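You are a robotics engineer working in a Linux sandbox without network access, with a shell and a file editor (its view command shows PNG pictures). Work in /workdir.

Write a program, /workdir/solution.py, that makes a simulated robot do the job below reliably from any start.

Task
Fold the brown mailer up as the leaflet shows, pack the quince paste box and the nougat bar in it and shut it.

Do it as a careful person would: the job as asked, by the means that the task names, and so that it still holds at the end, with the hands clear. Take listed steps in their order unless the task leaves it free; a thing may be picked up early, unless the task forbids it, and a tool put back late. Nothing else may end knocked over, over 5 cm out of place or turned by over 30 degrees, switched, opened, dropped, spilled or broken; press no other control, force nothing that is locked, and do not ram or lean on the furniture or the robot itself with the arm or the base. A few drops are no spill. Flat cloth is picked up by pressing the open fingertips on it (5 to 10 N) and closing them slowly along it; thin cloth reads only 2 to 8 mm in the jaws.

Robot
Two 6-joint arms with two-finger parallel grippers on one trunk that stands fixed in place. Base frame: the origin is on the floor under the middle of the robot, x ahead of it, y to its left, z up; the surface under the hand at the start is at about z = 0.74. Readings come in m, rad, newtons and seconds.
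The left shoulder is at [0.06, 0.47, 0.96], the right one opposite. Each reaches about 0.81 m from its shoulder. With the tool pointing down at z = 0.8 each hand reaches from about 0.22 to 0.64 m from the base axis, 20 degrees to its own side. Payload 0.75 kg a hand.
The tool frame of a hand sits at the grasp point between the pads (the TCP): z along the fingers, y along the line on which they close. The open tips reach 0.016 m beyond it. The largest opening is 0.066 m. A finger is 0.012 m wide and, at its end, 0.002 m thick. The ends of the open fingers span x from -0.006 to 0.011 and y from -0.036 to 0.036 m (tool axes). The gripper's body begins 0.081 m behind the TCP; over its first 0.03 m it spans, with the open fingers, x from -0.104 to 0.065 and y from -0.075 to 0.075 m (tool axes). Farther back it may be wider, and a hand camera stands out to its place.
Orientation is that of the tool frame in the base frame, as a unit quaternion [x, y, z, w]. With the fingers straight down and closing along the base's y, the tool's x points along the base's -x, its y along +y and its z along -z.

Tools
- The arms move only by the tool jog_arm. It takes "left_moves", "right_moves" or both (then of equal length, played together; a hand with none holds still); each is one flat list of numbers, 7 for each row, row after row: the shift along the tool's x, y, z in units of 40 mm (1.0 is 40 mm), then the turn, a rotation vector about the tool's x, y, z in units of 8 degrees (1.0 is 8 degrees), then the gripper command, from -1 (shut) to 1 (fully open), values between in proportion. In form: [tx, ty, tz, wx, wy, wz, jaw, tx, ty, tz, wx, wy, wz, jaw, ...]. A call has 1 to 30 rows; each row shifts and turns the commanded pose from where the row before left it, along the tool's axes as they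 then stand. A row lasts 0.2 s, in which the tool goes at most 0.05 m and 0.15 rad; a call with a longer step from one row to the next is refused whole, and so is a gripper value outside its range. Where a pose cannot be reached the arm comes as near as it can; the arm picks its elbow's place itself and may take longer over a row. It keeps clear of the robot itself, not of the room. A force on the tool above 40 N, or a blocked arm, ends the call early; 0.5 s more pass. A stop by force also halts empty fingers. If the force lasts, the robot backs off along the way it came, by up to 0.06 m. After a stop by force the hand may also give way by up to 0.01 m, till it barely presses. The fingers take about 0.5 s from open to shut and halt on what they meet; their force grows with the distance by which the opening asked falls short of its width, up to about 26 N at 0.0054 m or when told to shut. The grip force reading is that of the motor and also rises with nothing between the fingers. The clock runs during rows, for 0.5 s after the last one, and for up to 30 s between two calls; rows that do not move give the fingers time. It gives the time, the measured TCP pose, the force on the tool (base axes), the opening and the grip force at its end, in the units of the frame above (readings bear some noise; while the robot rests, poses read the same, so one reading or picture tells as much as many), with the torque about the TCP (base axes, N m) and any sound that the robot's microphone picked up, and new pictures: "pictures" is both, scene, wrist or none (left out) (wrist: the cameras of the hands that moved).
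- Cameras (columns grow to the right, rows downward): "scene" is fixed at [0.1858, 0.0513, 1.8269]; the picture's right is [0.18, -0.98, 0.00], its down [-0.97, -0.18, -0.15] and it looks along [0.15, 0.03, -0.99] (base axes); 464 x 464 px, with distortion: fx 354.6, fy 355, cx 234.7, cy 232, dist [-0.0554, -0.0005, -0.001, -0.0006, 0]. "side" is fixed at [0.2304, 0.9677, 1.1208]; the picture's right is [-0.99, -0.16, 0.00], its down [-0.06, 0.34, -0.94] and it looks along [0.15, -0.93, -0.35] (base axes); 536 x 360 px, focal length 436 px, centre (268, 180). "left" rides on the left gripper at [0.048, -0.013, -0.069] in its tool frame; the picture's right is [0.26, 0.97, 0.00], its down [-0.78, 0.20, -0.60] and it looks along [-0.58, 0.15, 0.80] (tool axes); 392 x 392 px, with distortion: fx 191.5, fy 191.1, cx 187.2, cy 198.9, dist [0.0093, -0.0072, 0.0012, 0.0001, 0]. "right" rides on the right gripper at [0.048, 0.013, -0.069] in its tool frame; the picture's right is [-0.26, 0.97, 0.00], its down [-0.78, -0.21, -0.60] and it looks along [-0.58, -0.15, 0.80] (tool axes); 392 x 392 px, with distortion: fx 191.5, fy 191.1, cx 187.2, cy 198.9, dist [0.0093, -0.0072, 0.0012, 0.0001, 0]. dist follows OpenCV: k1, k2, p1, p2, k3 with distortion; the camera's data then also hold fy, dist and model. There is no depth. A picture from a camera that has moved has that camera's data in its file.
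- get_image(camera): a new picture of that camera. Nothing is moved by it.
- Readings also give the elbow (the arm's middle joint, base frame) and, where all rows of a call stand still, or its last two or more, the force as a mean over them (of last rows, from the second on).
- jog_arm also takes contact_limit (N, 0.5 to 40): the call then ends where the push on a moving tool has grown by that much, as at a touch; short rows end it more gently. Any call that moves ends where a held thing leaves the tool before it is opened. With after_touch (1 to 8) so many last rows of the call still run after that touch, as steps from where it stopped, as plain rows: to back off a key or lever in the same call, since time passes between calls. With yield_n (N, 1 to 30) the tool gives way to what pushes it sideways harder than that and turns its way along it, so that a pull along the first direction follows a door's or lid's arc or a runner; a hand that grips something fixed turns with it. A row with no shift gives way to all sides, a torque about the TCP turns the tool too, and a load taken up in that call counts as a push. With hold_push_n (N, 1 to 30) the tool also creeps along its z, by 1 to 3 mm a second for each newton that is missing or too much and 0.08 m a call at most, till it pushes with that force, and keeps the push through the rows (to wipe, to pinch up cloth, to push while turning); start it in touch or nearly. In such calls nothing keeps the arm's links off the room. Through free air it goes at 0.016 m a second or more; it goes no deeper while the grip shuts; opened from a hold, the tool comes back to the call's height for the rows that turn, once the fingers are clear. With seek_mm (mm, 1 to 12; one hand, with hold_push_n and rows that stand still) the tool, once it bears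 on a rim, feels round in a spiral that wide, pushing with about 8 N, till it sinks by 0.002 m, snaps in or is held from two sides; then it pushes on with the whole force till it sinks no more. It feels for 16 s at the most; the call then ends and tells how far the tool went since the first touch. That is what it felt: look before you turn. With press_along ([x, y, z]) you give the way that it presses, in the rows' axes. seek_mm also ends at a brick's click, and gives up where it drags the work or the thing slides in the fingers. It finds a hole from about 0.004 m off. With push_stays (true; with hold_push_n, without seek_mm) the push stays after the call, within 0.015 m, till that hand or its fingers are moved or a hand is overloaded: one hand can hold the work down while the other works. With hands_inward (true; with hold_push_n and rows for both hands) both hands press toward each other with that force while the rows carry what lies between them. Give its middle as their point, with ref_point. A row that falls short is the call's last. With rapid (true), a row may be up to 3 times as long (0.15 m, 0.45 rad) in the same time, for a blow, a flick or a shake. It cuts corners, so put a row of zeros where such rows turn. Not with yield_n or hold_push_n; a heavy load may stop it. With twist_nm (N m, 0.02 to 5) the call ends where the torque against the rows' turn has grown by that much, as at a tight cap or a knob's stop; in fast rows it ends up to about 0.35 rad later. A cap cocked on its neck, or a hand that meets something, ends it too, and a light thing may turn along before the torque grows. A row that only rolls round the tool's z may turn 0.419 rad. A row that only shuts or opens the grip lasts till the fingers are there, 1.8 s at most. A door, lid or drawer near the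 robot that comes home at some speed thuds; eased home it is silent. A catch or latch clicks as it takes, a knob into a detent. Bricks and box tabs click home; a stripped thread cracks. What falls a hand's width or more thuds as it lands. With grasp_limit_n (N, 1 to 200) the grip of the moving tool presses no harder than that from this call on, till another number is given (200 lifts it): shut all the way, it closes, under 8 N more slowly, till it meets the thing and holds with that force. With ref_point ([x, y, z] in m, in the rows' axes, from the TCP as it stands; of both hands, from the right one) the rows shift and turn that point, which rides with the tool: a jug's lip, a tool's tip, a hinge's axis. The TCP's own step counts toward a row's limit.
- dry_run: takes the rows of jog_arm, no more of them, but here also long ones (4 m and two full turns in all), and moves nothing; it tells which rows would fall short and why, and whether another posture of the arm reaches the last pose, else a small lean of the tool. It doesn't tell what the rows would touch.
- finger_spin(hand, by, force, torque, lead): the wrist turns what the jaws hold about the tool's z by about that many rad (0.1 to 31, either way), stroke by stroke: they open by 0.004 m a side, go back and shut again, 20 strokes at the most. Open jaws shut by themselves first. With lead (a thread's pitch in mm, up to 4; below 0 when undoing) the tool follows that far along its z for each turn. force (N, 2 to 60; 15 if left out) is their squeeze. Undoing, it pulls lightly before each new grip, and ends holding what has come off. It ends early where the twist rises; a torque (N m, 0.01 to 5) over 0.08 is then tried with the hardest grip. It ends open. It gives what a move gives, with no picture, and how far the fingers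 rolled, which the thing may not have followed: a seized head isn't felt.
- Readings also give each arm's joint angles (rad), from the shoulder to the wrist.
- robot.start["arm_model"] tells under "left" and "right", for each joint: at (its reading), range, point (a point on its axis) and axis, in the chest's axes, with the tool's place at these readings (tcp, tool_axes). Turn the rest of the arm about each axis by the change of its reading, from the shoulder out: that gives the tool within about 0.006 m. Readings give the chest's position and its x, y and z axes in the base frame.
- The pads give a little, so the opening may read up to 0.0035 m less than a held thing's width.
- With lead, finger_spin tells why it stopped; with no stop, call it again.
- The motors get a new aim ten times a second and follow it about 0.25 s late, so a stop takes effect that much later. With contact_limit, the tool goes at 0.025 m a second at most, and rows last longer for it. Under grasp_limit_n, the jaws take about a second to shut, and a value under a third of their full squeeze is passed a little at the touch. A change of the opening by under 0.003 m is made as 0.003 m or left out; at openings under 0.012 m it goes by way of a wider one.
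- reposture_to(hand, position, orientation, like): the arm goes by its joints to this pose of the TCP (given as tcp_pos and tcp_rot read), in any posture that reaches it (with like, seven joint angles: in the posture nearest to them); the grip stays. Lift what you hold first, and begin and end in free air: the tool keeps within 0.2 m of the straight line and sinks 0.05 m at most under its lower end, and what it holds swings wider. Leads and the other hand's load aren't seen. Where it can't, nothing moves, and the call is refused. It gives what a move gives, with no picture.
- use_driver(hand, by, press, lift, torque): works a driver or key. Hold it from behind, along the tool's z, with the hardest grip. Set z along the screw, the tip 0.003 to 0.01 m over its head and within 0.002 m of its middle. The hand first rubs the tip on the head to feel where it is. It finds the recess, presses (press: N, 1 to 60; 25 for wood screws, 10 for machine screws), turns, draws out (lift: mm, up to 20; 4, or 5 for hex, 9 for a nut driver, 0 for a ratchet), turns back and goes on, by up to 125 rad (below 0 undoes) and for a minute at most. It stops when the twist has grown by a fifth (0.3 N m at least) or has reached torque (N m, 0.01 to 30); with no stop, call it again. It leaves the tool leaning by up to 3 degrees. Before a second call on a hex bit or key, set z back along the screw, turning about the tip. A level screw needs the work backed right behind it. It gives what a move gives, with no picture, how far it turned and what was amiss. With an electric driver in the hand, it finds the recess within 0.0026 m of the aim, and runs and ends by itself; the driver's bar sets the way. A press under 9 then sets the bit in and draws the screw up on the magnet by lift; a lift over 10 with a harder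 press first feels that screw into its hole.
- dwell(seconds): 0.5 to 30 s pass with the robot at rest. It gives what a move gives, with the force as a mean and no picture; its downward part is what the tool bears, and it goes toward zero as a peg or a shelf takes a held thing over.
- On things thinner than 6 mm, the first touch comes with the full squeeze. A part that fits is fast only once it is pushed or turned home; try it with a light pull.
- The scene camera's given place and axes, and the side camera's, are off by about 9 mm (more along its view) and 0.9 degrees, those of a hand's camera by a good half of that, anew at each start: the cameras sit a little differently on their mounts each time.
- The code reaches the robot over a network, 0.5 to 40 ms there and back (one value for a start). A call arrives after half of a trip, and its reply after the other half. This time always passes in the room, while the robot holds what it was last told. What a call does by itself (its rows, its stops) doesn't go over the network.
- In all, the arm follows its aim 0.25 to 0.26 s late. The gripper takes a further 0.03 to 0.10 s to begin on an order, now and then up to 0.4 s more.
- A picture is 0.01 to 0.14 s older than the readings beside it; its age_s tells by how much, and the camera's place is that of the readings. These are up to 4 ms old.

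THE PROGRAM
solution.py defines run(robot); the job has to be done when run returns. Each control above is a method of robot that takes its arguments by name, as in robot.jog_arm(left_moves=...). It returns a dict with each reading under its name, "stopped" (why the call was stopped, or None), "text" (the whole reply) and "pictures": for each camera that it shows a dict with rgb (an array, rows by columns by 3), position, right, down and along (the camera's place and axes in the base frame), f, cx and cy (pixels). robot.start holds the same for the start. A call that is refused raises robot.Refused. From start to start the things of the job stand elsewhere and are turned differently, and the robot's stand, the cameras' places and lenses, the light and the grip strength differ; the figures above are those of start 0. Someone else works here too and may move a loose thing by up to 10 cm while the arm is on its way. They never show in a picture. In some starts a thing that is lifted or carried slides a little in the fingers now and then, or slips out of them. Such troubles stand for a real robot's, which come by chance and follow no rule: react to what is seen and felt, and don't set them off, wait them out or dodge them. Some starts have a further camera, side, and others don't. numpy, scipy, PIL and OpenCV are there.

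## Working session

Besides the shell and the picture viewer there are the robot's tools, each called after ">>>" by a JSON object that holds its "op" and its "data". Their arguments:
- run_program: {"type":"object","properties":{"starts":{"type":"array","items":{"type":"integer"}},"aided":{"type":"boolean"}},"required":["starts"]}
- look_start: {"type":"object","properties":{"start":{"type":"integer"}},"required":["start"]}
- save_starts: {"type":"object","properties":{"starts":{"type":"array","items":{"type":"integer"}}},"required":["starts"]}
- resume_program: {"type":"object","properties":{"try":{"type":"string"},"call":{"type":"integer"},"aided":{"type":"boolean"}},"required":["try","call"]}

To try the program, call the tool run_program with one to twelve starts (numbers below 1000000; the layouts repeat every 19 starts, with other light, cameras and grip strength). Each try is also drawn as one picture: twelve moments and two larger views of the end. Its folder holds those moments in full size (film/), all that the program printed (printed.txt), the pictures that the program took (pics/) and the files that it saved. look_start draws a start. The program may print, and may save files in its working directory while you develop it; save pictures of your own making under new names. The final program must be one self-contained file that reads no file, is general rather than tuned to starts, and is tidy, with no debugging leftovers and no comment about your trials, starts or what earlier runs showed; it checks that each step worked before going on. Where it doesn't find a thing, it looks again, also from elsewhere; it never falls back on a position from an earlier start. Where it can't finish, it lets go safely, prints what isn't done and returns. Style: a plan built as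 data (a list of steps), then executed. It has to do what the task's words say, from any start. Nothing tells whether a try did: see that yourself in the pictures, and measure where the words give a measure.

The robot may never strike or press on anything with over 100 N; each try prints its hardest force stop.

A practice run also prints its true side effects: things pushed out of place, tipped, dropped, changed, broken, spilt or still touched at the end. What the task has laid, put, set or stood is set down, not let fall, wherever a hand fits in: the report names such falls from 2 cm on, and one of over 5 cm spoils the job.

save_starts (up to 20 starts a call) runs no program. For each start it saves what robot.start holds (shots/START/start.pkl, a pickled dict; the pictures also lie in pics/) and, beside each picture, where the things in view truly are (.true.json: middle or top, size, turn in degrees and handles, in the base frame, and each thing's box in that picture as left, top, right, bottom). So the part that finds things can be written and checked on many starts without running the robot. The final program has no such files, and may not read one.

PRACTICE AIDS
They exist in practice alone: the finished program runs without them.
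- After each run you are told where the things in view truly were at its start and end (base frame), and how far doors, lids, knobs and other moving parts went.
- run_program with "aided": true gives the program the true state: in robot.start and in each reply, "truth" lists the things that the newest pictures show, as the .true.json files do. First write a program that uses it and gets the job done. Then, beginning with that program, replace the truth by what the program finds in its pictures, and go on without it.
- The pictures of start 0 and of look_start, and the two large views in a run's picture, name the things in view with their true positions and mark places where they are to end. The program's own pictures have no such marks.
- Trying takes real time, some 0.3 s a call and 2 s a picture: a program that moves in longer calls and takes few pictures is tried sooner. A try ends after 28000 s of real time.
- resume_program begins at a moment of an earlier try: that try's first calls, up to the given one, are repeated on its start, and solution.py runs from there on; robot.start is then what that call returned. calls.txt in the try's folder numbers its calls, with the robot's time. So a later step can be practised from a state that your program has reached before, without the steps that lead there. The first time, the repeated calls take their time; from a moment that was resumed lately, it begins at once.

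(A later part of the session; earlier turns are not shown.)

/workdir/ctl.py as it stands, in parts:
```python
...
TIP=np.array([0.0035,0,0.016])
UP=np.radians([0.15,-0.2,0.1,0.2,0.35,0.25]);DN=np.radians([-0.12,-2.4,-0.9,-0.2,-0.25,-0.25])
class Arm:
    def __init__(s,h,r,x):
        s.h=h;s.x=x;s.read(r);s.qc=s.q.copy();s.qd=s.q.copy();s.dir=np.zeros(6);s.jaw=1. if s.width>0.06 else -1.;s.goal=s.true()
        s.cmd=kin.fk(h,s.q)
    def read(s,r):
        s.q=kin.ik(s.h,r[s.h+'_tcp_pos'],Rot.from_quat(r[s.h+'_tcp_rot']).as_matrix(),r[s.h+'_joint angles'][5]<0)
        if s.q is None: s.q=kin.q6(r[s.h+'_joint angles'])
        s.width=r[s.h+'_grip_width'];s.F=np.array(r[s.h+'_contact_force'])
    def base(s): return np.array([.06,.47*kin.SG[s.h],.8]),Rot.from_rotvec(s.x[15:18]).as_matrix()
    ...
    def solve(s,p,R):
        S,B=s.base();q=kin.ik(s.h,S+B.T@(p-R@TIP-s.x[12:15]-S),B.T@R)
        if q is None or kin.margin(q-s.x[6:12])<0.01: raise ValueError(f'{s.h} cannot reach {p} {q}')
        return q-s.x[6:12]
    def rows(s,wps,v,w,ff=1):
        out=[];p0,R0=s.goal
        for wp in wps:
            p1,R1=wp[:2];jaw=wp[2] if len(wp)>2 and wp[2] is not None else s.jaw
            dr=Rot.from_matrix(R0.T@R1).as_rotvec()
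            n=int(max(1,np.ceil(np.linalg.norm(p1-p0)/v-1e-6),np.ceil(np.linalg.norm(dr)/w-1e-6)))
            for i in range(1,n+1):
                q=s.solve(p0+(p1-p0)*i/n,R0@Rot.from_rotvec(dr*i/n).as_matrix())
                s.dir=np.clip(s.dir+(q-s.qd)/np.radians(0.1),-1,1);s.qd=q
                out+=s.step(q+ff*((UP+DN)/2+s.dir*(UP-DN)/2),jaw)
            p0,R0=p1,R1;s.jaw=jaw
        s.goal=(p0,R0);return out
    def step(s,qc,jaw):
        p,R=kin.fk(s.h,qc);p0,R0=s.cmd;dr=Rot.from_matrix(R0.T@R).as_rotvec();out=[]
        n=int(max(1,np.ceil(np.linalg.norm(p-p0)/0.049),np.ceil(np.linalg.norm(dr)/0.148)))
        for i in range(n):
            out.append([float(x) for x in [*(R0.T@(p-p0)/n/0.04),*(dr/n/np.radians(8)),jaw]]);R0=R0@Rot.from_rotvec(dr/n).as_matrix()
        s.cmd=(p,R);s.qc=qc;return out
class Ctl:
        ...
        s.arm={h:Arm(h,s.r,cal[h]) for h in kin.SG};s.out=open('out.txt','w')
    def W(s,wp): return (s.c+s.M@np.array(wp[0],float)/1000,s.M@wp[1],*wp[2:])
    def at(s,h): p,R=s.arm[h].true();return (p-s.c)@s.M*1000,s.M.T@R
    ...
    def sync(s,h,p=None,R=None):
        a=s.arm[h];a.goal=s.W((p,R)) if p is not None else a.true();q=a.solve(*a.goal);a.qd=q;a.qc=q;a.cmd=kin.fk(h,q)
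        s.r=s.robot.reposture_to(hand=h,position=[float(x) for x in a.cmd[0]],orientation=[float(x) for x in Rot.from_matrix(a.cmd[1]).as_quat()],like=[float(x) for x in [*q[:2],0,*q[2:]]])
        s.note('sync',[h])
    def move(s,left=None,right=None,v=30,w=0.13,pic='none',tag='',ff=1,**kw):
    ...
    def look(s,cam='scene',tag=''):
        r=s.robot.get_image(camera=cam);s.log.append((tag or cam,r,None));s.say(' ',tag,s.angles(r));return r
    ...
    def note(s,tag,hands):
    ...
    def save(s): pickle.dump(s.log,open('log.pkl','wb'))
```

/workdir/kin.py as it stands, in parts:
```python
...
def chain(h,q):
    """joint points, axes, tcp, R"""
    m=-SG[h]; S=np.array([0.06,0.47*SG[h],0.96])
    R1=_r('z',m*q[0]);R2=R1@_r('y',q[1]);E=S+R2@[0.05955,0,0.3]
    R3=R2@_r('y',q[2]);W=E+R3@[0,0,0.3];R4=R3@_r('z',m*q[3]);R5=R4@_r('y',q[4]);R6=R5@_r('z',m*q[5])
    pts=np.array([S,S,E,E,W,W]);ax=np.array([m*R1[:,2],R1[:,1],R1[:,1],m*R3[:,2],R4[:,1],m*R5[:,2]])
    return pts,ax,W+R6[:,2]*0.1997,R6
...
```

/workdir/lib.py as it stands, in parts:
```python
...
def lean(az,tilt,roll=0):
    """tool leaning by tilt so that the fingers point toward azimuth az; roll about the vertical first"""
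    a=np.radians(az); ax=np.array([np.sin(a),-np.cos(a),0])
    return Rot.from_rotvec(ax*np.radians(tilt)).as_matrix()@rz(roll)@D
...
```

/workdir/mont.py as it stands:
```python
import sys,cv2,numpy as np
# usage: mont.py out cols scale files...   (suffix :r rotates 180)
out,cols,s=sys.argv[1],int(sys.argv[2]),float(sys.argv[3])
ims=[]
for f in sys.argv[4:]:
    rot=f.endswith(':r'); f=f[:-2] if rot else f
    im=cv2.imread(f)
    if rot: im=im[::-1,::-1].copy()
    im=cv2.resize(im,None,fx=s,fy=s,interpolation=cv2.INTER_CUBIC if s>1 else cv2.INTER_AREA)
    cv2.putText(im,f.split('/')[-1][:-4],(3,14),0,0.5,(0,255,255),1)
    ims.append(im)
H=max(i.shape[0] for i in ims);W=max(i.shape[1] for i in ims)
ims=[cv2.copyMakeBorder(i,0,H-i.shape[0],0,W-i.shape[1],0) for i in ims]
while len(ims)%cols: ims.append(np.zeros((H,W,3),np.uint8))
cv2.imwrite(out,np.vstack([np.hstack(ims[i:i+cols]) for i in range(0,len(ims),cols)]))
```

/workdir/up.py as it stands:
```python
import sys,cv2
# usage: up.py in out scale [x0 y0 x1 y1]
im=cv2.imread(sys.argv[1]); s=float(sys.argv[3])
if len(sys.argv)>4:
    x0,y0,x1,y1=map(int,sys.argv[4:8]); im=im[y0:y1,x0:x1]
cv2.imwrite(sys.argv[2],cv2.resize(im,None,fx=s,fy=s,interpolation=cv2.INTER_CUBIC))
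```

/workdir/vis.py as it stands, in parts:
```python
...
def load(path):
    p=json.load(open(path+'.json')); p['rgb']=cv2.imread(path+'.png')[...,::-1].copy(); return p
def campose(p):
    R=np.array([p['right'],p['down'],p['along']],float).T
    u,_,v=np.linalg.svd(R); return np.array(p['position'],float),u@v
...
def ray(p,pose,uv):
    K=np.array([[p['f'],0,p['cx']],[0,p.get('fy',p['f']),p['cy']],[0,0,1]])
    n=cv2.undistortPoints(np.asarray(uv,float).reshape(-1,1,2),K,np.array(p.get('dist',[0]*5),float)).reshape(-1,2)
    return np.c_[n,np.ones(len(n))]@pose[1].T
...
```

>>> {"op": "run_program", "data": {"starts": [7], "aided": true}}

```text
start 7: the program ran to its end; ended at 54 s after 31 calls; force stops 0; side effects: gift box is still touched; picture: runs/007_start7/film.png
truly, at the start (base frame, m): brown mailer middle [0.348, 0.02, 0.741], turned -90.0 degrees; quince paste box middle [0.379, -0.353, 0.749], turned -91.0 degrees; brown mailer inside top [0.352, 0.02, 0.743], turned -90.0 degrees; nougat bar middle [0.384, 0.422, 0.749], turned 41.0 degrees; brown mailer left inner wall middle [0.348, 0.214, 0.741], turned to 0.0 degrees (shut 90.0, open 0.0); brown mailer left wall top middle [0.348, 0.18, 0.741], turned to 0.0 degrees (shut 90.0, open 0.0); brown mailer left back ear middle [0.435, 0.135, 0.741], turned to 0.0 degrees (shut 90.0, open 0.0); brown mailer left outer wall middle [0.348, 0.145, 0.741], turned to -0.0 degrees (shut 90.0, open 0.0); brown mailer left lid wing middle [0.523, 0.125, 0.741], turned to 0.0 degrees (shut 90.0, open 0.0); brown mailer left front ear middle [0.261, 0.135, 0.741], turned to -0.0 degrees (shut 90.0, open 0.0); brown mailer back wall middle [0.436, 0.02, 0.741], turned to -0.0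 degrees (shut 90.0, open 0.0); brown mailer right front ear middle [0.261, -0.095, 0.741], turned to -0.0 degrees (shut 90.0, open 0.0); brown mailer right outer wall middle [0.348, -0.105, 0.741], turned to -0.0 degrees (shut 90.0, open 0.0); brown mailer lid middle [0.522, 0.02, 0.741], turned to -0.0 degrees (shut 90.0, open 0.0); brown mailer right wall top middle [0.348, -0.14, 0.741], turned to 0.0 degrees (shut 90.0, open 0.0); brown mailer front wall middle [0.26, 0.02, 0.741], turned to 0.0 degrees (shut 90.0, open 0.0)
truly, at the end (base frame, m): brown mailer middle [0.354, 0.025, 0.741], turned -92.0 degrees; quince paste box middle [0.379, -0.353, 0.749], turned -91.0 degrees; brown mailer inside top [0.358, 0.025, 0.743], turned -92.0 degrees; nougat bar middle [0.384, 0.422, 0.749], turned 41.0 degrees; brown mailer left back ear middle [0.443, 0.138, 0.742], turned to 1.0 degrees (shut 90.0, open 0.0); brown mailer right outer wall middle [0.35, -0.1, 0.741], turned to 0.0 degrees (shut 90.0, open 0.0); brown mailer back wall middle [0.442, 0.023, 0.741], turned to 0.0 degrees (shut 90.0, open 0.0); brown mailer front wall middle [0.266, 0.028, 0.742], turned to 0.0 degrees (shut 90.0, open 0.0); brown mailer right back ear middle [0.437, -0.092, 0.742], turned to 0.0 degrees (shut 90.0, open 0.0); brown mailer right front ear middle [0.264, -0.087, 0.742], turned to 0.0 degrees (shut 90.0, open 0.0); brown mailer right wall top middle [0.349, -0.135, 0.742], turned to -0.0 degrees (shut 90.0, open 0.0); brown mailer left outer wall middle [0.357, 0.15, 0.741], turned to 0.0 degrees (shut 90.0, open 0.0); brown mailer left lid wing middle [0.531, 0.126, 0.742], turned to 0.0 degrees (shut 90.0, open 0.0); brown mailer lid middle [0.528, 0.021, 0.742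], turned to -0.0 degrees (shut 90.0, open 0.0); brown mailer left wall top middle [0.358, 0.185, 0.742], turned to -0.0 degrees (shut 90.0, open 0.0); brown mailer right inner wall middle [0.348, -0.169, 0.742], turned to -0.0 degrees (shut 90.0, open 0.0)
truly, parts that move: brown mailer left inner wall turns from 90 (shut) to 0 (open) degrees: 0 at the start, 0 to 0 on the way, -0 at the end; brown mailer left wall top turns from 90 (shut) to 0 (open) degrees: 0 at the start, 0 to 0 on the way, -0 at the end; brown mailer left back ear turns from 90 (shut) to 0 (open) degrees: 0 at the start, 0 to 3.1 on the way, 1 at the end; brown mailer left outer wall turns from 90 (shut) to 0 (open) degrees: -0 at the start, -0 to -0 on the way, 0 at the end; brown mailer left lid wing turns from 90 (shut) to 0 (open) degrees: 0 at the start, 0 to 0 on the way, 0 at the end; brown mailer left front ear turns from 90 (shut) to 0 (open) degrees: -0 at the start, -0 to -0 on the way, -0 at the end; brown mailer back wall turns from 90 (shut) to 0 (open) degrees: -0 at the start, -0 to -0 on the way, 0 at the end; brown mailer right front ear turns from 90 (shut) to 0 (open) degrees: -0 at the start, -0 to -0 on the way, 0 at the end
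```

```bash
cd /workdir; R=$(ls -d runs/* | tail -1); cat $R/out.txt; python3 mont.py v/a.png 4 1 $(ls $R/pics/*left.png | tail -4)
```

```text
2 sync R[-3, -152, 133] e[-2.7, -1.7, -17.0] F[4, 4, -1] | M0 
3 sync L[84, 200, 119] e[-1.4, 0.3, -1.1] F[2, -1, 2] | M0 
5 over L[82, 121, 23] e[-3.2, 1.9, -2.8] F[-2, 1, 2] R[-3, -43, 13] e[-3.2, -3.4, -2.5] F[-4, -5, 2] | M0 
6 down L[81, 121, 12] e[-4.1, 2.4, -2.8] F[-3, 1, 2] R[-3, -41, 3] e[-3.2, -1.1, -1.3] F[-4, -4, 3] | M0 
7 down L[81, 121, 9] e[-3.9, 2.2, -0.0] F[-7, 7, 9] R[-1, -38, 0] e[-0.9, 1.7, 1.8] F[-6, -8, 11] | M[1, 2, 0] y0 t0 
8 down L[81, 121, 9] e[-3.6, 2.1, 0.5] F[-7, 8, 10] R[0, -36, 0] e[0.4, 4.3, 8.0] F[-4, -9, 10] | M[3, 4, 0] y0 t0 
9 in L[86, 114, 9] e[0.6, 2.3, 0.4] F[-6, 5, 4] | M[3, 4, 0] y0 t0 
10 in L[86, 113, 9] e[1.3, 3.7, 0.5] F[-8, 8, 5] | M[3, 5, 0] y0 t0 
10 in L[87, 112, 9] e[2.3, 6.1, 0.3] F[-6, 9, 3] | M[4, 4, 0] y-1 t0 
11 in L[89, 111, 9] e[3.7, 8.2, 0.5] F[-7, 12, 7] | M[4, 4, 0] y-1 t0 
12 in L[90, 110, 9] e[5.3, 10.2, 0.0] F[-7, 14, 7] | M[5, 4, 0] y-1 t0 
13 lift3 L[90, 110, 12] e[5.2, 9.1, -2.8] F[8, 1, -2] | M[5, 4, 0] y-1 t0 LBE=3
14 lift10 L[83, 103, 17] e[-1.6, 3.1, -2.7] F[-1, 1, -3] | M[5, 4, 0] y-2 t0 LBE=1
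15 lift20 L[85, 99, 26] e[-0.3, 0.4, -1.2] F[-1, 0, -5] | M[5, 4, 0] y-2 t0 LBE=1
16 lift30 L[85, 96, 32] e[-0.5, 0.8, -1.8] F[-1, 0, -4] | M[5, 4, 0] y-2 t0 LBE=1
17 lift45 L[85, 89, 42] e[-0.2, 0.5, -0.9] F[-1, 0, -3] | M[5, 4, 0] y-2 t0 LBE=1
20 push45 L[84, 86, 38] e[-1.3, 0.3, -1.3] F[0, 0, -4] | M[5, 4, 0] y-2 t0 LBE=1
21 back L[84, 95, 23] e[-1.2, -0.7, 0.0] F[2, -1, 2] | M[5, 4, 0] y-2 t0 LBE=1
24 dwell | M[5, 5, 0] y-2 t0 LBE=1
27 push70 L[85, 72, 48] e[-0.0, -0.0, -0.6] F[-6, 4, 1] | M[5, 5, 0] y-2 t0 LBE=1
29 back L[84, 94, 25] e[-1.0, -0.5, -0.7] F[1, -1, 2] | M[5, 5, 0] y-2 t0 LBE=1
31 dwell | M[5, 5, 0] y-2 t0 LBE=1
35 push90 L[84, 59, 49] e[-0.8, 0.0, -1.3] F[-5, 4, 1] | M[5, 5, 0] y-2 t0 LBE=1
36 back L[84, 88, 35] e[-0.5, -0.0, -2.2] F[4, -3, 0] | M[5, 5, 0] y-2 t0 LBE=1
39 dwell | M[5, 5, 0] y-2 t0 LBE=1
42 push110 L[85, 47, 48] e[-0.0, 0.8, -0.8] F[-5, 5, 1] | M[6, 5, 0] y-2 t0 LBE=1
44 back L[84, 78, 43] e[-1.1, 0.0, -2.8] F[6, -5, -3] | M[6, 5, 0] y-2 t0 LBE=1
46 dwell | M[6, 5, 0] y-2 t0 LBE=1
50 push130 L[85, 35, 41] e[-0.4, 0.2, -1.4] F[-6, 5, 1] | M[6, 5, 0] y-2 t0 LBE=1
52 back L[84, 65, 47] e[-1.0, -0.6, -2.8] F[7, -6, -3] | M[6, 5, 0] y-2 t0 LBE=1
54 dwell | M[6, 5, 0] y-2 t0 LBE=1
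```

```bash
cd /workdir; python3 - <<'E'
import pickle,numpy as np,kin,fr
np.set_printoptions(precision=2,suppress=True,linewidth=200)
L=pickle.load(open('runs/007_start7/log.pkl','rb'))
for tag,r,a in L[2:13]:
    for h in ('left','right') if tag in('over','down') else ('left',):
        A=a[h];J=fr.jac(h,A['q'])
        print(tag,h[0],'e',np.degrees(A['qc']-A['q']),'tau',J.T@np.r_[r[h+'_contact_force'],r[h+'_ft_torque']],r[h+'_contact_force'],r[h+'_grip_width'])
for h in kin.SG: print(L[5][2][h]['q']);print(fr.jac(h,L[5][2][h]['q'])[:3])
E
python3 up.py runs/007_start7/film.png v/b.png 1
```

```text
over l e [ 0.14 -0.22 -0.51  0.08 -0.12  0.13] tau [ 0.42 -0.33  0.49  0.01  0.49 -0.03] [-2.1, 0.8, 1.6] 0.0661
over r e [-0.   -0.13 -0.64  0.77 -0.51 -0.62] tau [ 0.41  0.3   1.97 -0.12  1.24 -0.04] [-4.0, -5.0, 1.9] 0.0
down l e [ 0.16 -0.21 -0.5   0.12 -0.4   0.09] tau [ 0.38 -0.1   0.86 -0.05  0.69 -0.03] [-2.6, 1.4, 1.6] 0.0661
down r e [ 0.06 -0.19 -0.72 -0.19 -0.51  0.14] tau [ 0.4  -0.12  1.56 -0.07  1.1  -0.02] [-3.6, -4.4, 2.6] 0.0
down l e [ 0.13  0.14 -0.58  0.34 -0.58 -0.18] tau [-0.39 -2.22  1.68 -0.3   1.68  0.11] [-6.7, 6.6, 8.9] 0.0661
down r e [ 0.04 -0.04 -0.7  -0.13 -0.31  0.04] tau [ 0.24 -3.51  0.88  0.06  1.51 -0.  ] [-5.6, -8.1, 10.6] 0.0
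down l e [ 0.13  0.19 -0.55  0.39 -0.64 -0.36] tau [-0.73 -2.51  1.73 -0.41  1.74  0.11] [-6.8, 7.6, 9.8] 0.0661
down r e [ 0.02  0.52 -0.63 -0.11 -0.57 -0.24] tau [-0.41 -3.37  0.89 -0.11  1.39 -0.03] [-4.5, -8.7, 10.2] 0.0
in l e [ 0.37 -0.17 -0.75  0.29 -0.18 -0.17] tau [-0.11 -0.28  2.12 -0.31  1.31  0.05] [-5.9, 5.2, 3.7] 0.0661
in l e [ 0.47 -0.08 -0.88  0.5  -0.07 -0.31] tau [-0.65 -0.36  3.04 -0.52  1.81  0.1 ] [-7.9, 8.2, 5.2] 0.0661
in l e [ 0.74 -0.03 -1.    0.61 -0.11 -0.23] tau [-1.43  0.24  2.9  -0.73  1.41  0.01] [-5.9, 8.7, 3.2] 0.0661
in l e [ 1.03 -0.   -1.    0.62 -0.23  0.03] tau [-2.35 -0.87  3.29 -1.01  1.91  0.08] [-7.3, 12.2, 7.0] 0.0661
in l e [ 1.27 -0.03 -1.01  0.79 -0.18  0.03] tau [-3.02 -0.84  3.5  -1.23  1.95  0.05] [-7.1, 13.8, 7.2] 0.0661
lift3 l e [ 1.02 -2.58 -0.17  0.51  0.39  0.74] tau [-3.2  -0.02 -1.78 -0.79 -1.54 -0.14] [8.5, 1.3, -2.3] 0.0661
lift10 l e [ 0.16 -2.64 -0.51  0.53 -0.22 -0.22] tau [ 0.06  1.68  1.19 -0.26  0.16 -0.04] [-1.0, 0.7, -3.1] 0.0661
[0.59 0.66 1.66 0.48 0.68 0.25]
[[-0.32 -0.16 -0.33 -0.03 -0.19 -0.  ]
 [-0.37  0.11  0.22 -0.11  0.04  0.  ]
 [ 0.   -0.49 -0.26  0.04 -0.01 -0.  ]]
[0.92 0.74 1.53 0.4  0.58 0.61]
[[-0.45 -0.12 -0.23 -0.06 -0.16  0.  ]
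 [ 0.29 -0.16 -0.3   0.08 -0.11  0.  ]
 [ 0.   -0.54 -0.29  0.03 -0.05  0.  ]]
```

View /workdir/v/a.png

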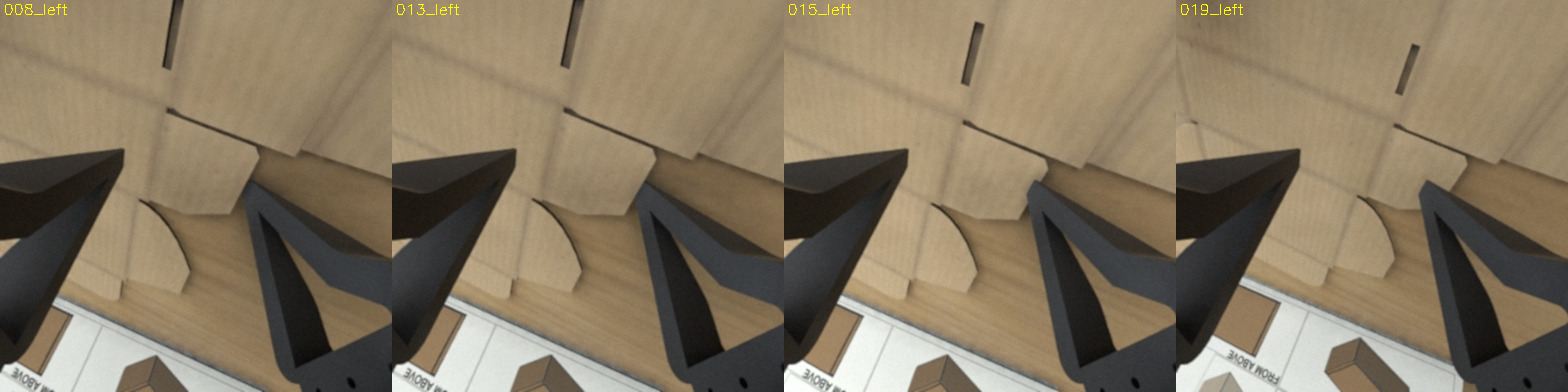

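```bash
cd /workdir; python3 - <<'E'
s=open('ctl.py').read()
s=s.replace("class Arm:","K=np.array([185,280,240,100,120,60.])\nclass Arm:")
s=s.replace("s.cmd=kin.fk(h,s.q)\n","s.cmd=kin.fk(h,s.q);s.push=np.zeros(3)\n",1)
s=s.replace("            dr=Rot.from_matrix(R0.T@R1)","            F1=wp[3] if len(wp)>3 else np.zeros(3)\n            dr=Rot.from_matrix(R0.T@R1)",1)
s=s.replace("out+=s.step(q+ff*((UP+DN)/2+s.dir*(UP-DN)/2),jaw)","pts,ax,t,R=kin.chain(s.h,q);tau=np.cross(ax,t+R@TIP-pts)@(s.push+(F1-s.push)*i/n)\n                out+=s.step(q+ff*((UP+DN)/2+s.dir*(UP-DN)/2)+tau/K,jaw)")
s=s.replace("p0,R0=p1,R1;s.jaw=jaw","p0,R0=p1,R1;s.jaw=jaw;s.push=F1")
s=s.replace("s.M@wp[1],*wp[2:])","s.M@wp[1],*wp[2:3],*[s.M@np.array(f,float) for f in wp[3:]])")
open('ctl.py','w').write(s)
E
cat > solution.py <<'E'
import sys; sys.path.insert(0,'/workdir')
from ctl import *
def run(robot):
    g=Ctl(robot,pickle.load(open('/workdir/cal7.pkl','rb')),[0.348,0.02,0.74],np.eye(3))
    try: go(g)
    finally: g.save()
def fin(p,R,side,jaw=1,F=(0,0,0)): return (np.array(p,float)-R[:,1]*side*16.5*(jaw+1),R,jaw,F)
def go(g):
    H=lean(90,20,0)
    g.sync('right',[0,-150,150],H);g.sync('left',[85,200,120],D)
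    g.move(right=[([0,-40,40],H,-1),([0,-40,15],H)]);g.move(right=[([0,-40,0],H),([0,-40,0],H,-1,[0,0,-12])],v=5,tag='hold')
    for x,y0,r,t,N in((85,90,50,35,6),(-85,90,50,8,6),(185,82,52,20,6),(0,93,129,20,6)):
        A=lean(-90,t,0);f=lambda p,F=(0,0,0):fin(p,A,1,1,F);e=y0+r
        def arc(a,r): return [x,y0+r*np.cos(np.radians(a)),r*np.sin(np.radians(a))]
        g.move(left=[f([x,e+12,70]),f([x,e+12,15])])
        for rep in range(2):
            g.move(left=[f([x,e+8,5]),f([x,e+8,-1],(0,0,-2))],v=5,tag='down')
            g.move(left=[f([x,e-1,-1],(0,0,-2)),f([x,e-1-4*rep,-1],(0,-N,-1))],v=4,tag='in')
            g.move(left=[f(arc(np.degrees(z/r),r-1-4*rep),(0,-N,1)) for z in(4,8)],v=5,tag='lift')
            if rep==0: g.move(left=[f([x,e+8,8])],v=5,tag='off')
        g.move(left=[f(arc(a,r-10),(0,-1,0)) for a in(20,30)],v=5,tag='lift')
        g.move(left=[f([x,e+20,20]),f([x,e+20,90])],v=15,tag='off')
E
```

```text
(no output)
```

>>> {"op": "run_program", "data": {"starts": [7], "aided": true}}

```text
start 7: the program ran to its end; ended at 65 s after 44 calls; force stops 0; side effects: gift box is still touched; picture: runs/008_start7/film.png
truly, at the start (base frame, m): brown mailer middle [0.348, 0.02, 0.741], turned -90.0 degrees; quince paste box middle [0.379, -0.353, 0.749], turned -91.0 degrees; brown mailer inside top [0.352, 0.02, 0.743], turned -90.0 degrees; nougat bar middle [0.384, 0.422, 0.749], turned 41.0 degrees; brown mailer left inner wall middle [0.348, 0.214, 0.741], turned to 0.0 degrees (shut 90.0, open 0.0); brown mailer left wall top middle [0.348, 0.18, 0.741], turned to 0.0 degrees (shut 90.0, open 0.0); brown mailer left back ear middle [0.435, 0.135, 0.741], turned to 0.0 degrees (shut 90.0, open 0.0); brown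 mailer left outer wall middle [0.348, 0.145, 0.741], turned to -0.0 degrees (shut 90.0, open 0.0); brown mailer left lid wing middle [0.523, 0.125, 0.741], turned to 0.0 degrees (shut 90.0, open 0.0); brown mailer left front ear middle [0.261, 0.135, 0.741], turned to -0.0 degrees (shut 90.0, open 0.0); brown mailer back wall middle [0.436, 0.02, 0.741], turned to -0.0 degrees (shut 90.0, open 0.0); brown mailer right front ear middle [0.261, -0.095, 0.741], turned to -0.0 degrees (shut 90.0, open 0.0); brown mailer right outer wall middle [0.348, -0.105, 0.741], turned to -0.0 degrees (shut 90.0, open 0.0); brown mailer lid middle [0.522, 0.02, 0.741], turned to -0.0 degrees (shut 90.0, open 0.0); brown mailer right wall top middle [0.348, -0.14, 0.741], turned to 0.0 degrees (shut 90.0, open 0.0); brown mailer front wall middle [0.26, 0.02, 0.741], turned to 0.0 degrees (shut 90.0, open 0.0)
truly, at the end (base frame, m): brown mailer middle [0.353, 0.019, 0.741], turned -92.0 degrees; quince paste box middle [0.379, -0.353, 0.749], turned -91.0 degrees; brown mailer inside top [0.357, 0.019, 0.743], turned -92.0 degrees; nougat bar middle [0.384, 0.422, 0.749], turned 41.0 degrees; brown mailer right outer wall middle [0.349, -0.106, 0.741], turned to 0.0 degrees (shut 90.0, open 0.0); brown mailer back wall middle [0.441, 0.017, 0.741], turned to 0.0 degrees (shut 90.0, open 0.0); brown mailer front wall middle [0.265, 0.022, 0.742], turned to 0.1 degrees (shut 90.0, open 0.0); brown mailer right back ear middle [0.436, -0.098, 0.742], turned to 0.0 degrees (shut 90.0, open 0.0); brown mailer left inner wall middle [0.358, 0.213, 0.753], turned to 0.5 degrees (shut 90.0, open 0.0); brown mailer right front ear middle [0.263, -0.093, 0.742], turned to 0.0 degrees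 (shut 90.0, open 0.0); brown mailer right wall top middle [0.348, -0.14, 0.742], turned to -0.0 degrees (shut 90.0, open 0.0); brown mailer left wall top middle [0.357, 0.179, 0.749], turned to 0.3 degrees (shut 90.0, open 0.0); brown mailer right inner wall middle [0.347, -0.175, 0.742], turned to -0.0 degrees (shut 90.0, open 0.0); brown mailer left outer wall middle [0.356, 0.144, 0.745], turned to 6.2 degrees (shut 90.0, open 0.0); brown mailer left front ear middle [0.269, 0.137, 0.744], turned to 4.7 degrees (shut 90.0, open 0.0); brown mailer lid middle [0.527, 0.014, 0.742], turned to 0.0 degrees (shut 90.0, open 0.0)
truly, parts that move: brown mailer left inner wall turns from 90 (shut) to 0 (open) degrees: 0 at the start, 0 to 7.8 on the way, 0.5 at the end; brown mailer left wall top turns from 90 (shut) to 0 (open) degrees: 0 at the start, 0 to 8.5 on the way, 0.3 at the end; brown mailer left back ear turns from 90 (shut) to 0 (open) degrees: 0 at the start, 0 to 9.9 on the way, 0.2 at the end; brown mailer left outer wall turns from 90 (shut) to 0 (open) degrees: -0 at the start, -0 to 25.4 on the way, 6.2 at the end; brown mailer left lid wing turns from 90 (shut) to 0 (open) degrees: 0 at the start, 0 to 6.1 on the way, -0 at the end; brown mailer left front ear turns from 90 (shut) to 0 (open) degrees: -0 at the start, -0 to 22 on the way, 4.7 at the end; brown mailer back wall turns from 90 (shut) to 0 (open) degrees: -0 at the start, -0 to 0.4 on the way, 0 at the end; brown mailer right front ear turns from 90 (shut) to 0 (open) degrees: -0 at the start, -0 to -0 on the way, 0 at the end
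```

```bash
cd /workdir; R=$(ls -d runs/* | tail -1); cat $R/out.txt
```

```text
2 sync R[-3, -152, 133] e[-2.9, -2.1, -17.3] F[4, 4, -1] | M0 
3 sync L[84, 200, 120] e[-0.7, -0.1, -0.5] F[2, -1, 2] | M0 
5  R[-4, -43, 12] e[-3.7, -3.2, -3.1] F[-4, -4, 2] | M0 
6 hold R[-2, -41, 0] e[-1.7, -0.9, -0.2] F[-4, -7, 16] | M[0, 1, 0] y0 t0 
8  L[84, 125, 35] e[-1.2, -0.3, 0.9] F[2, -1, 2] | M[0, 1, 0] y0 t0 
10 down L[86, 120, 18] e[0.7, -1.3, 0.2] F[-3, 3, 2] | M[0, 1, 0] y0 t0 
11 in L[87, 113, 18] e[2.4, 0.5, -0.3] F[-4, 8, 4] | M[0, 1, 0] y0 t0 
12 lift L[83, 105, 30] e[-2.4, -6.2, 3.2] F[-1, 0, -4] | M[0, 1, 0] y0 t0 LBE=1
13 off L[84, 120, 27] e[-1.5, -0.6, -0.3] F[6, -4, -4] | M[0, 1, 0] y0 t0 LBE=1
14 down L[83, 122, 18] e[-1.9, 1.1, 0.1] F[-6, 4, 8] | M[0, 1, 0] y0 t0 LBE=1
16 in L[87, 112, 18] e[2.1, 3.9, -0.4] F[-7, 12, 7] | M[1, 1, 0] y0 t0 LBE=1
16 lift L[88, 111, 26] e[2.8, 3.6, -0.5] F[0, 9, -3] | M[1, 1, 0] y0 t0 LBE=10
18 lift L[83, 96, 38] e[-1.8, -1.4, -0.5] F[-1, 1, -3] | M[2, 0, 0] y-1 t0 
20 off L[86, 134, 109] e[0.9, 0.7, -0.2] F[0, 1, -4] | M[2, 0, 0] y-1 t0 
22  L[-86, 119, 21] e[-1.0, -0.1, 1.4] F[1, -1, 2] | M[2, 0, 0] y-1 t0 
24 down L[-84, 114, 4] e[1.2, -1.6, 0.5] F[-1, 1, 3] | M[2, 0, 0] y-1 t0 
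25 in L[-85, 109, 2] e[0.1, 2.5, -1.5] F[-2, 12, 2] | M[2, 0, 0] y-1 t0 
26 lift L[-85, 107, 12] e[-0.4, 1.7, -0.9] F[-3, 12, -3] | M[2, 0, 0] y-1 t0 LFE=10
27 off L[-84, 113, 16] e[0.7, -1.9, 3.1] F[3, -6, -3] | M[2, 0, 0] y-1 t0 
28 down L[-86, 118, 3] e[-1.3, 2.6, -1.0] F[0, 1, 3] | M[2, 0, 0] y-1 t0 
29 in L[-85, 108, 2] e[-0.0, 5.6, -1.4] F[-5, 18, 5] | M[2, 0, 0] y-1 t0 
30 lift L[-86, 106, 9] e[-0.8, 3.8, -2.7] F[-3, 12, -3] | M[2, -1, 0] y0 t0 LFE=8
32 lift L[-86, 102, 21] e[-0.9, 9.7, -3.4] F[-3, 14, 0] | M[3, -1, 0] y0 t0 LFE=22
34 off L[-84, 127, 98] e[1.2, -0.8, 3.3] F[0, 0, -3] | M[3, -1, 0] y0 t0 LFE=5
37  L[181, 117, 22] e[-3.8, 2.3, -4.2] F[-4, 2, 1] | M[3, -1, 0] y0 t0 
38 down L[185, 111, 9] e[0.2, 0.4, -0.9] F[-6, 4, 6] | M[3, -1, 0] y0 t0 
40 in L[184, 101, 9] e[-1.3, -0.8, -1.1] F[-4, 6, 2] | M[3, -1, 0] y0 t0 
41 lift L[184, 100, 15] e[-0.8, -1.2, -4.0] F[4, 1, -4] | M[3, -1, 0] y0 t0 LLW=5
42 off L[183, 111, 15] e[-1.5, 0.3, -4.5] F[9, -5, -3] | M[3, -1, 0] y0 t0 LLW=1
43 down L[183, 113, 9] e[-1.8, 1.5, -1.0] F[-8, 4, 9] | M[3, -1, 0] y0 t0 LLW=1
44 in L[185, 99, 9] e[0.1, 0.7, -1.3] F[-8, 10, 5] | M[4, -1, 0] y-1 t0 
45 lift L[185, 98, 15] e[0.0, 0.8, -3.6] F[0, 5, -4] | M[4, -1, 0] y-1 t0 LLW=6
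47 lift L[183, 87, 27] e[-2.3, 0.1, -5.6] F[-1, 2, -3] | M[4, -1, 0] y-1 t0 
49 off L[184, 124, 96] e[-0.9, 1.1, -5.1] F[0, 2, -3] | M[4, -1, 0] y-1 t0 
51  L[0, 203, 27] e[0.2, -0.3, 1.2] F[1, -1, 2] | M[4, -1, 0] y-1 t0 LFE=5
53 down L[3, 198, 11] e[2.7, -1.3, 0.5] F[-2, 3, 2] | M[4, -1, 0] y-1 t0 LFE=5
54 in L[2, 189, 10] e[1.6, -0.9, -0.2] F[-5, 9, 3] | M[4, -1, 0] y-1 t0 LFE=5
55 lift L[2, 188, 21] e[2.3, -1.4, 2.0] F[-1, 6, -4] | M[4, -1, 0] y-2 t0 LFE=5 LIW=3 LOW=2 LWT=3
56 off L[0, 197, 22] e[0.3, -1.6, 2.8] F[5, -3, -4] | M[4, -1, 0] y-2 t0 LFE=5 LIW=1 LWT=1
57 down L[0, 200, 10] e[0.0, 1.0, -0.6] F[0, 2, 6] | M[4, -1, 0] y-2 t0 LFE=5 LIW=1 LWT=1
58 in L[2, 188, 10] e[1.6, 2.4, -0.7] F[-8, 13, 4] | M[4, -1, 0] y-2 t0 LFE=5 LIW=1 LWT=1
60 lift L[2, 188, 19] e[1.6, 1.9, 0.3] F[-3, 10, -4] | M[5, -1, 0] y-2 t0 LFE=5 LIW=5 LWT=5
63 lift L[1, 164, 73] e[0.8, -0.6, 2.0] F[-2, 2, -4] | M[5, -1, 0] y-2 t0 LFE=5 LIW=8 LOW=25 LWT=8
65 off L[1, 211, 104] e[1.4, -0.2, 2.2] F[-1, 0, -3] | M[5, -1, 0] y-2 t0 LFE=5 LOW=6
```

```bash
cd /workdir
cat >> ctl.py <<'E'
    def resume(s,run):
        L=pickle.load(open(f'/workdir/runs/{run}/log.pkl','rb'))
        e=[x for x in L if x[2] and x[1]['clock']<=s.r['clock']+0.051][-1]
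        for h in s.arm: s.arm[h].__dict__.update(e[2][h])
        s.note('resumed after '+e[0],list(s.arm))
def fin(p,R,side,jaw=1,F=(0,0,0)): return (np.array(p,float)-R[:,1]*side*16.5*(jaw+1),R,jaw,F)
def start(robot,go,run=None):
    g=Ctl(robot,pickle.load(open('/workdir/cal7.pkl','rb')),[0.348,0.02,0.74],np.eye(3))
    if run: g.resume(run)
    try: go(g)
    finally: g.save()
E
cat > solution.py <<'E'
import sys; sys.path.insert(0,'/workdir')
from ctl import *
def run(robot): start(robot,go,'008_start7')
def go(g):
    A=lean(-90,35,0);x=5
    g.move(left=[([x,245,60],A,-1),([x,240,10],A),([x,232,3],A),([x,205,3],A)],v=10,tag='under')
    def arc(a,r,y0=93): return [x,y0+r*np.cos(np.radians(a)),r*np.sin(np.radians(a))]
    g.move(left=[(arc(a,r),A) for a,r in((10,110),(20,100),(30,90),(40,80))],v=8,tag='40')
    g.move(left=[(arc(a,r),A) for a,r in((20,80),(8,70),(8,55))],v=8,tag='back')
    last=40
    for top in(60,90,90,110):
        B=lambda a:lean(-90,np.interp(a,[0,60],[35,45]),0)
        g.move(left=[(arc(a,50),B(a)) for a in np.arange(max(last-30,10),top+1,5)],v=6,tag=f'push{top}')
        if top==90 and last==90: g.r=g.robot.dwell(seconds=10);g.note('held',[])
        g.move(left=[(arc(a,50),B(a)) for a in np.arange(top,max(top-50,10),-10)],v=10,tag=f'back');last=top
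        g.r=g.robot.dwell(seconds=3);g.note('dwell',[])
    g.r=g.robot.dwell(seconds=30);g.note('dwell',[])
    g.look('side')
E
```

```text
(no output)
```

>>> {"op": "resume_program", "data": {"try": "008_start7", "call": 44, "aided": true}}

```text
start 7: the program ran to its end; ended at 147 s after 18 calls; force stops 0; side effects: gift box is still touched; gift box left inner is still touched; picture: runs/009_start7/film.png
truly, at the start (base frame, m): brown mailer middle [0.348, 0.02, 0.741], turned -90.0 degrees; quince paste box middle [0.379, -0.353, 0.749], turned -91.0 degrees; brown mailer inside top [0.352, 0.02, 0.743], turned -90.0 degrees; nougat bar middle [0.384, 0.422, 0.749], turned 41.0 degrees; brown mailer left inner wall middle [0.348, 0.214, 0.741], turned to 0.0 degrees (shut 90.0, open 0.0); brown mailer left wall top middle [0.348, 0.18, 0.741], turned to 0.0 degrees (shut 90.0, open 0.0); brown mailer left back ear middle [0.435, 0.135, 0.741], turned to 0.0 degrees (shut 90.0, open 0.0); brown mailer left outer wall middle [0.348, 0.145, 0.741], turned to -0.0 degrees (shut 90.0, open 0.0); brown mailer left lid wing middle [0.523, 0.125, 0.741], turned to 0.0 degrees (shut 90.0, open 0.0); brown mailer left front ear middle [0.261, 0.135, 0.741], turned to -0.0 degrees (shut 90.0, open 0.0); brown mailer back wall middle [0.436, 0.02, 0.741], turned to -0.0 degrees (shut 90.0, open 0.0); brown mailer right front ear middle [0.261, -0.095, 0.741], turned to -0.0 degrees (shut 90.0, open 0.0); brown mailer right outer wall middle [0.348, -0.105, 0.741], turned to -0.0 degrees (shut 90.0, open 0.0); brown mailer lid middle [0.522, 0.02, 0.741], turned to -0.0 degrees (shut 90.0, open 0.0); brown mailer right wall top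 middle [0.348, -0.14, 0.741], turned to 0.0 degrees (shut 90.0, open 0.0); brown mailer front wall middle [0.26, 0.02, 0.741], turned to 0.0 degrees (shut 90.0, open 0.0)
truly, at the end (base frame, m): brown mailer middle [0.352, 0.02, 0.741], turned -91.0 degrees; quince paste box middle [0.379, -0.353, 0.749], turned -91.0 degrees; brown mailer inside top [0.356, 0.02, 0.743], turned -91.0 degrees; nougat bar middle [0.384, 0.422, 0.749], turned 41.0 degrees; brown mailer left wall top middle [0.355, 0.117, 0.808], turned to 0.0 degrees (shut 90.0, open 0.0); brown mailer left inner wall middle [0.355, 0.138, 0.834], turned to -38.9 degrees (shut 90.0, open 0.0); brown mailer left outer wall middle [0.355, 0.115, 0.773], turned to 86.7 degrees (shut 90.0, open 0.0); brown mailer right outer wall middle [0.349, -0.105, 0.742], turned to 0.0 degrees (shut 90.0, open 0.0); brown mailer back wall middle [0.44, 0.018, 0.741], turned to 0.0 degrees (shut 90.0, open 0.0); brown mailer front wall middle [0.264, 0.022, 0.742], turned to 0.1 degrees (shut 90.0, open 0.0); brown mailer left back ear middle [0.442, 0.133, 0.742], turned to 0.3 degrees (shut 90.0, open 0.0); brown mailer left front ear middle [0.268, 0.137, 0.744], turned to 4.8 degrees (shut 90.0, open 0.0); brown mailer right back ear middle [0.436, -0.097, 0.742], turned to 0.0 degrees (shut 90.0, open 0.0); brown mailer right front ear middle [0.263, -0.093, 0.742], turned to 0.0 degrees (shut 90.0, open 0.0); brown mailer right wall top middle [0.348, -0.14, 0.742], turned to -0.0 degrees (shut 90.0, open 0.0); brown mailer right inner wall middle [0.347, -0.174, 0.742], turned to -0.0 degrees (shut 90.0, open 0.0)
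truly, parts that move: brown mailer left inner wall turns from 90 (shut) to 0 (open) degrees: 0 at the start, -109 to 7.8 on the way, -38.9 at the end; brown mailer left wall top turns from 90 (shut) to 0 (open) degrees: 0 at the start, -15.2 to 8.5 on the way, 0 at the end; brown mailer left back ear turns from 90 (shut) to 0 (open) degrees: 0 at the start, 0 to 9.9 on the way, 0.3 at the end; brown mailer left outer wall turns from 90 (shut) to 0 (open) degrees: -0 at the start, -0 to 118.5 on the way, 86.7 at the end; brown mailer left lid wing turns from 90 (shut) to 0 (open) degrees: 0 at the start, 0 to 6.1 on the way, -0 at the end; brown mailer left front ear turns from 90 (shut) to 0 (open) degrees: -0 at the start, -0 to 22 on the way, 4.8 at the end; brown mailer back wall turns from 90 (shut) to 0 (open) degrees: -0 at the start, -0 to 0.4 on the way, 0 at the end; brown mailer right front ear turns from 90 (shut) to 0 (open) degrees: -0 at the start, -0 to -0 on the way, 0 at the end
```

```bash
cd /workdir; R=$(ls -d runs/* | tail -1); echo $R; cat $R/out.txt
```

```text
runs/009_start7
65 resumed after off L[1, 211, 104] e[1.4, -0.4, 2.3] F[-2, -1, -4] R[2, -41, 0] e[1.5, -1.4, -0.1] F[0, -5, 18] | M[5, -1, 0] y-2 t0 LFE=5 LOW=6
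69 under L[9, 212, 1] e[4.0, 7.3, -1.8] F[-5, 11, 4] | M[5, -1, 0] y-2 t0 LFE=5 LIW=-18 LOW=22 LWT=-15
72 40 L[7, 155, 53] e[2.3, 1.1, 1.7] F[-2, 4, -2] | M[5, -1, 0] y-2 t0 LFE=5 LIW=-77 LOW=86 LWT=-14
74 back L[7, 149, 7] e[2.1, 1.8, -0.2] F[-4, 4, 2] | M[5, -1, 0] y-2 t0 LFE=5 LIW=-109 LOW=76 LWT=-11
77 push60 L[8, 118, 46] e[2.6, -0.2, 2.8] F[-2, 2, 0] | M[5, -1, 0] y-2 t0 LFE=5 LIW=-70 LOW=98 LWT=-2
79 back L[8, 140, 18] e[2.7, -0.3, 1.2] F[-3, 3, 4] | M[5, -1, 0] y-2 t0 LFE=5 LIW=-79 LOW=89 LWT=-4
82 dwell | M[5, -1, 0] y-2 t0 LFE=5 LIW=-79 LOW=89 LWT=-4
86 push90 L[9, 95, 52] e[4.2, 1.7, 1.5] F[-1, 3, 3] | M[5, -1, 0] y-2 t0 LFE=5 LIW=-62 LOW=106 LWT=-2
87 back L[8, 126, 41] e[3.5, 1.1, 2.4] F[2, 0, 2] | M[5, -1, 0] y-2 t0 LFE=5 LIW=-61 LOW=90 LWT=-2
91 dwell | M[4, 0, 0] y-2 t0 LFE=5 LIW=-61 LOW=90 LWT=-2
93 push90 L[9, 94, 51] e[3.9, 1.2, 1.4] F[-2, 4, 4] | M[4, 0, 0] y-2 t0 LFE=5 LIW=-62 LOW=106 LWT=-2
103 held | M[4, 0, 0] y-2 t0 LFE=5 LIW=-62 LOW=107 LWT=-2
105 back L[9, 125, 41] e[3.6, -0.4, 2.3] F[2, 0, 3] | M[4, 0, 0] y-1 t0 LFE=5 LIW=-61 LOW=91 LWT=-2
108 dwell | M[4, 0, 0] y-1 t0 LFE=5 LIW=-61 LOW=90 LWT=-2
112 push110 L[9, 76, 49] e[3.7, -0.4, 1.7] F[-4, 4, 2] | M[4, 0, 0] y-1 t0 LFE=5 LIW=-67 LOW=118 LWT=-2
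113 back L[6, 109, 49] e[0.9, -0.8, 1.9] F[4, -3, -4] | M[4, 0, 0] y-1 t0 LFE=5 LIW=-40 LOW=87
116 dwell | M[4, 0, 0] y-1 t0 LFE=5 LIW=-40 LOW=87
147 dwell | M[4, 0, 0] y-1 t0 LFE=5 LIW=-39 LOW=87
   M[4, 0, 0] y-1 t0 LFE=5 LIW=-39 LOW=87
```

```bash
cd /workdir
python3 - <<'E'
import sys; sys.path.insert(0,'/workdir')
from vis import *
a=load('/workdir/shots/0/pics/000_side');b=load('/workdir/shots/0/pics/000_scene')
for ua in([968,825],[888,258]):
    ra=ray(a,campose(a),np.array(ua)/2.5)[0];rb=ray(b,campose(b),np.array([480,690])/2.5)[0]
    A=np.array([[ra[0],-rb[0]],[ra[2],-rb[2]]]);t=np.linalg.solve(A,(campose(b)[0]-campose(a)[0])[[0,2]]);print(campose(a)[0]+ra*t[0])
# finger outline from side pictures
p=load('/workdir/runs/003_start0/pics/005_side');pose=campose(p)
L=pickle.load(open('/workdir/runs/003_start0/log.pkl','rb'));S=[r for t,r,c in L if t=='side']
def tool(r,uv,ax,val):
    R=Rot.from_quat(r['left_tcp_rot']).as_matrix();o=(pose[0]-r['left_tcp_pos'])@R;d=ray(p,pose,np.array(uv)/1.4)@R
    return ((o+d*((val-o[ax])/d[:,ax])[:,None])*1000).round(0)
X=tool(S[0],[[393,408],[416,408],[322,262],[452,262],[436,292],[337,215],[428,215],[330,150],[445,150],[515,190],[490,175],[490,212],[152,135],[185,190],[275,140],[240,95],[305,100],[415,90],[310,195]],1,0.02);print((X-X[:2].mean(0))[:,[0,2]].tolist())
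X=tool(S[2],np.array([[398,893],[372,840],[352,810],[336,760],[440,760],[334,722],[235,725],[542,705],[233,678],[297,565],[432,560],[300,637]])-[0,504],0,0);print((X-X[0])[:,[1,2]].tolist())
E
```

```text
[0.194 0.743 0.944]
[ 0.194 -0.016  0.945]Traceback (most recent call last):
  File "<stdin>", line 13, in <module>
  File "<stdin>", line 11, in tool
KeyError: 'left_tcp_rot'
```

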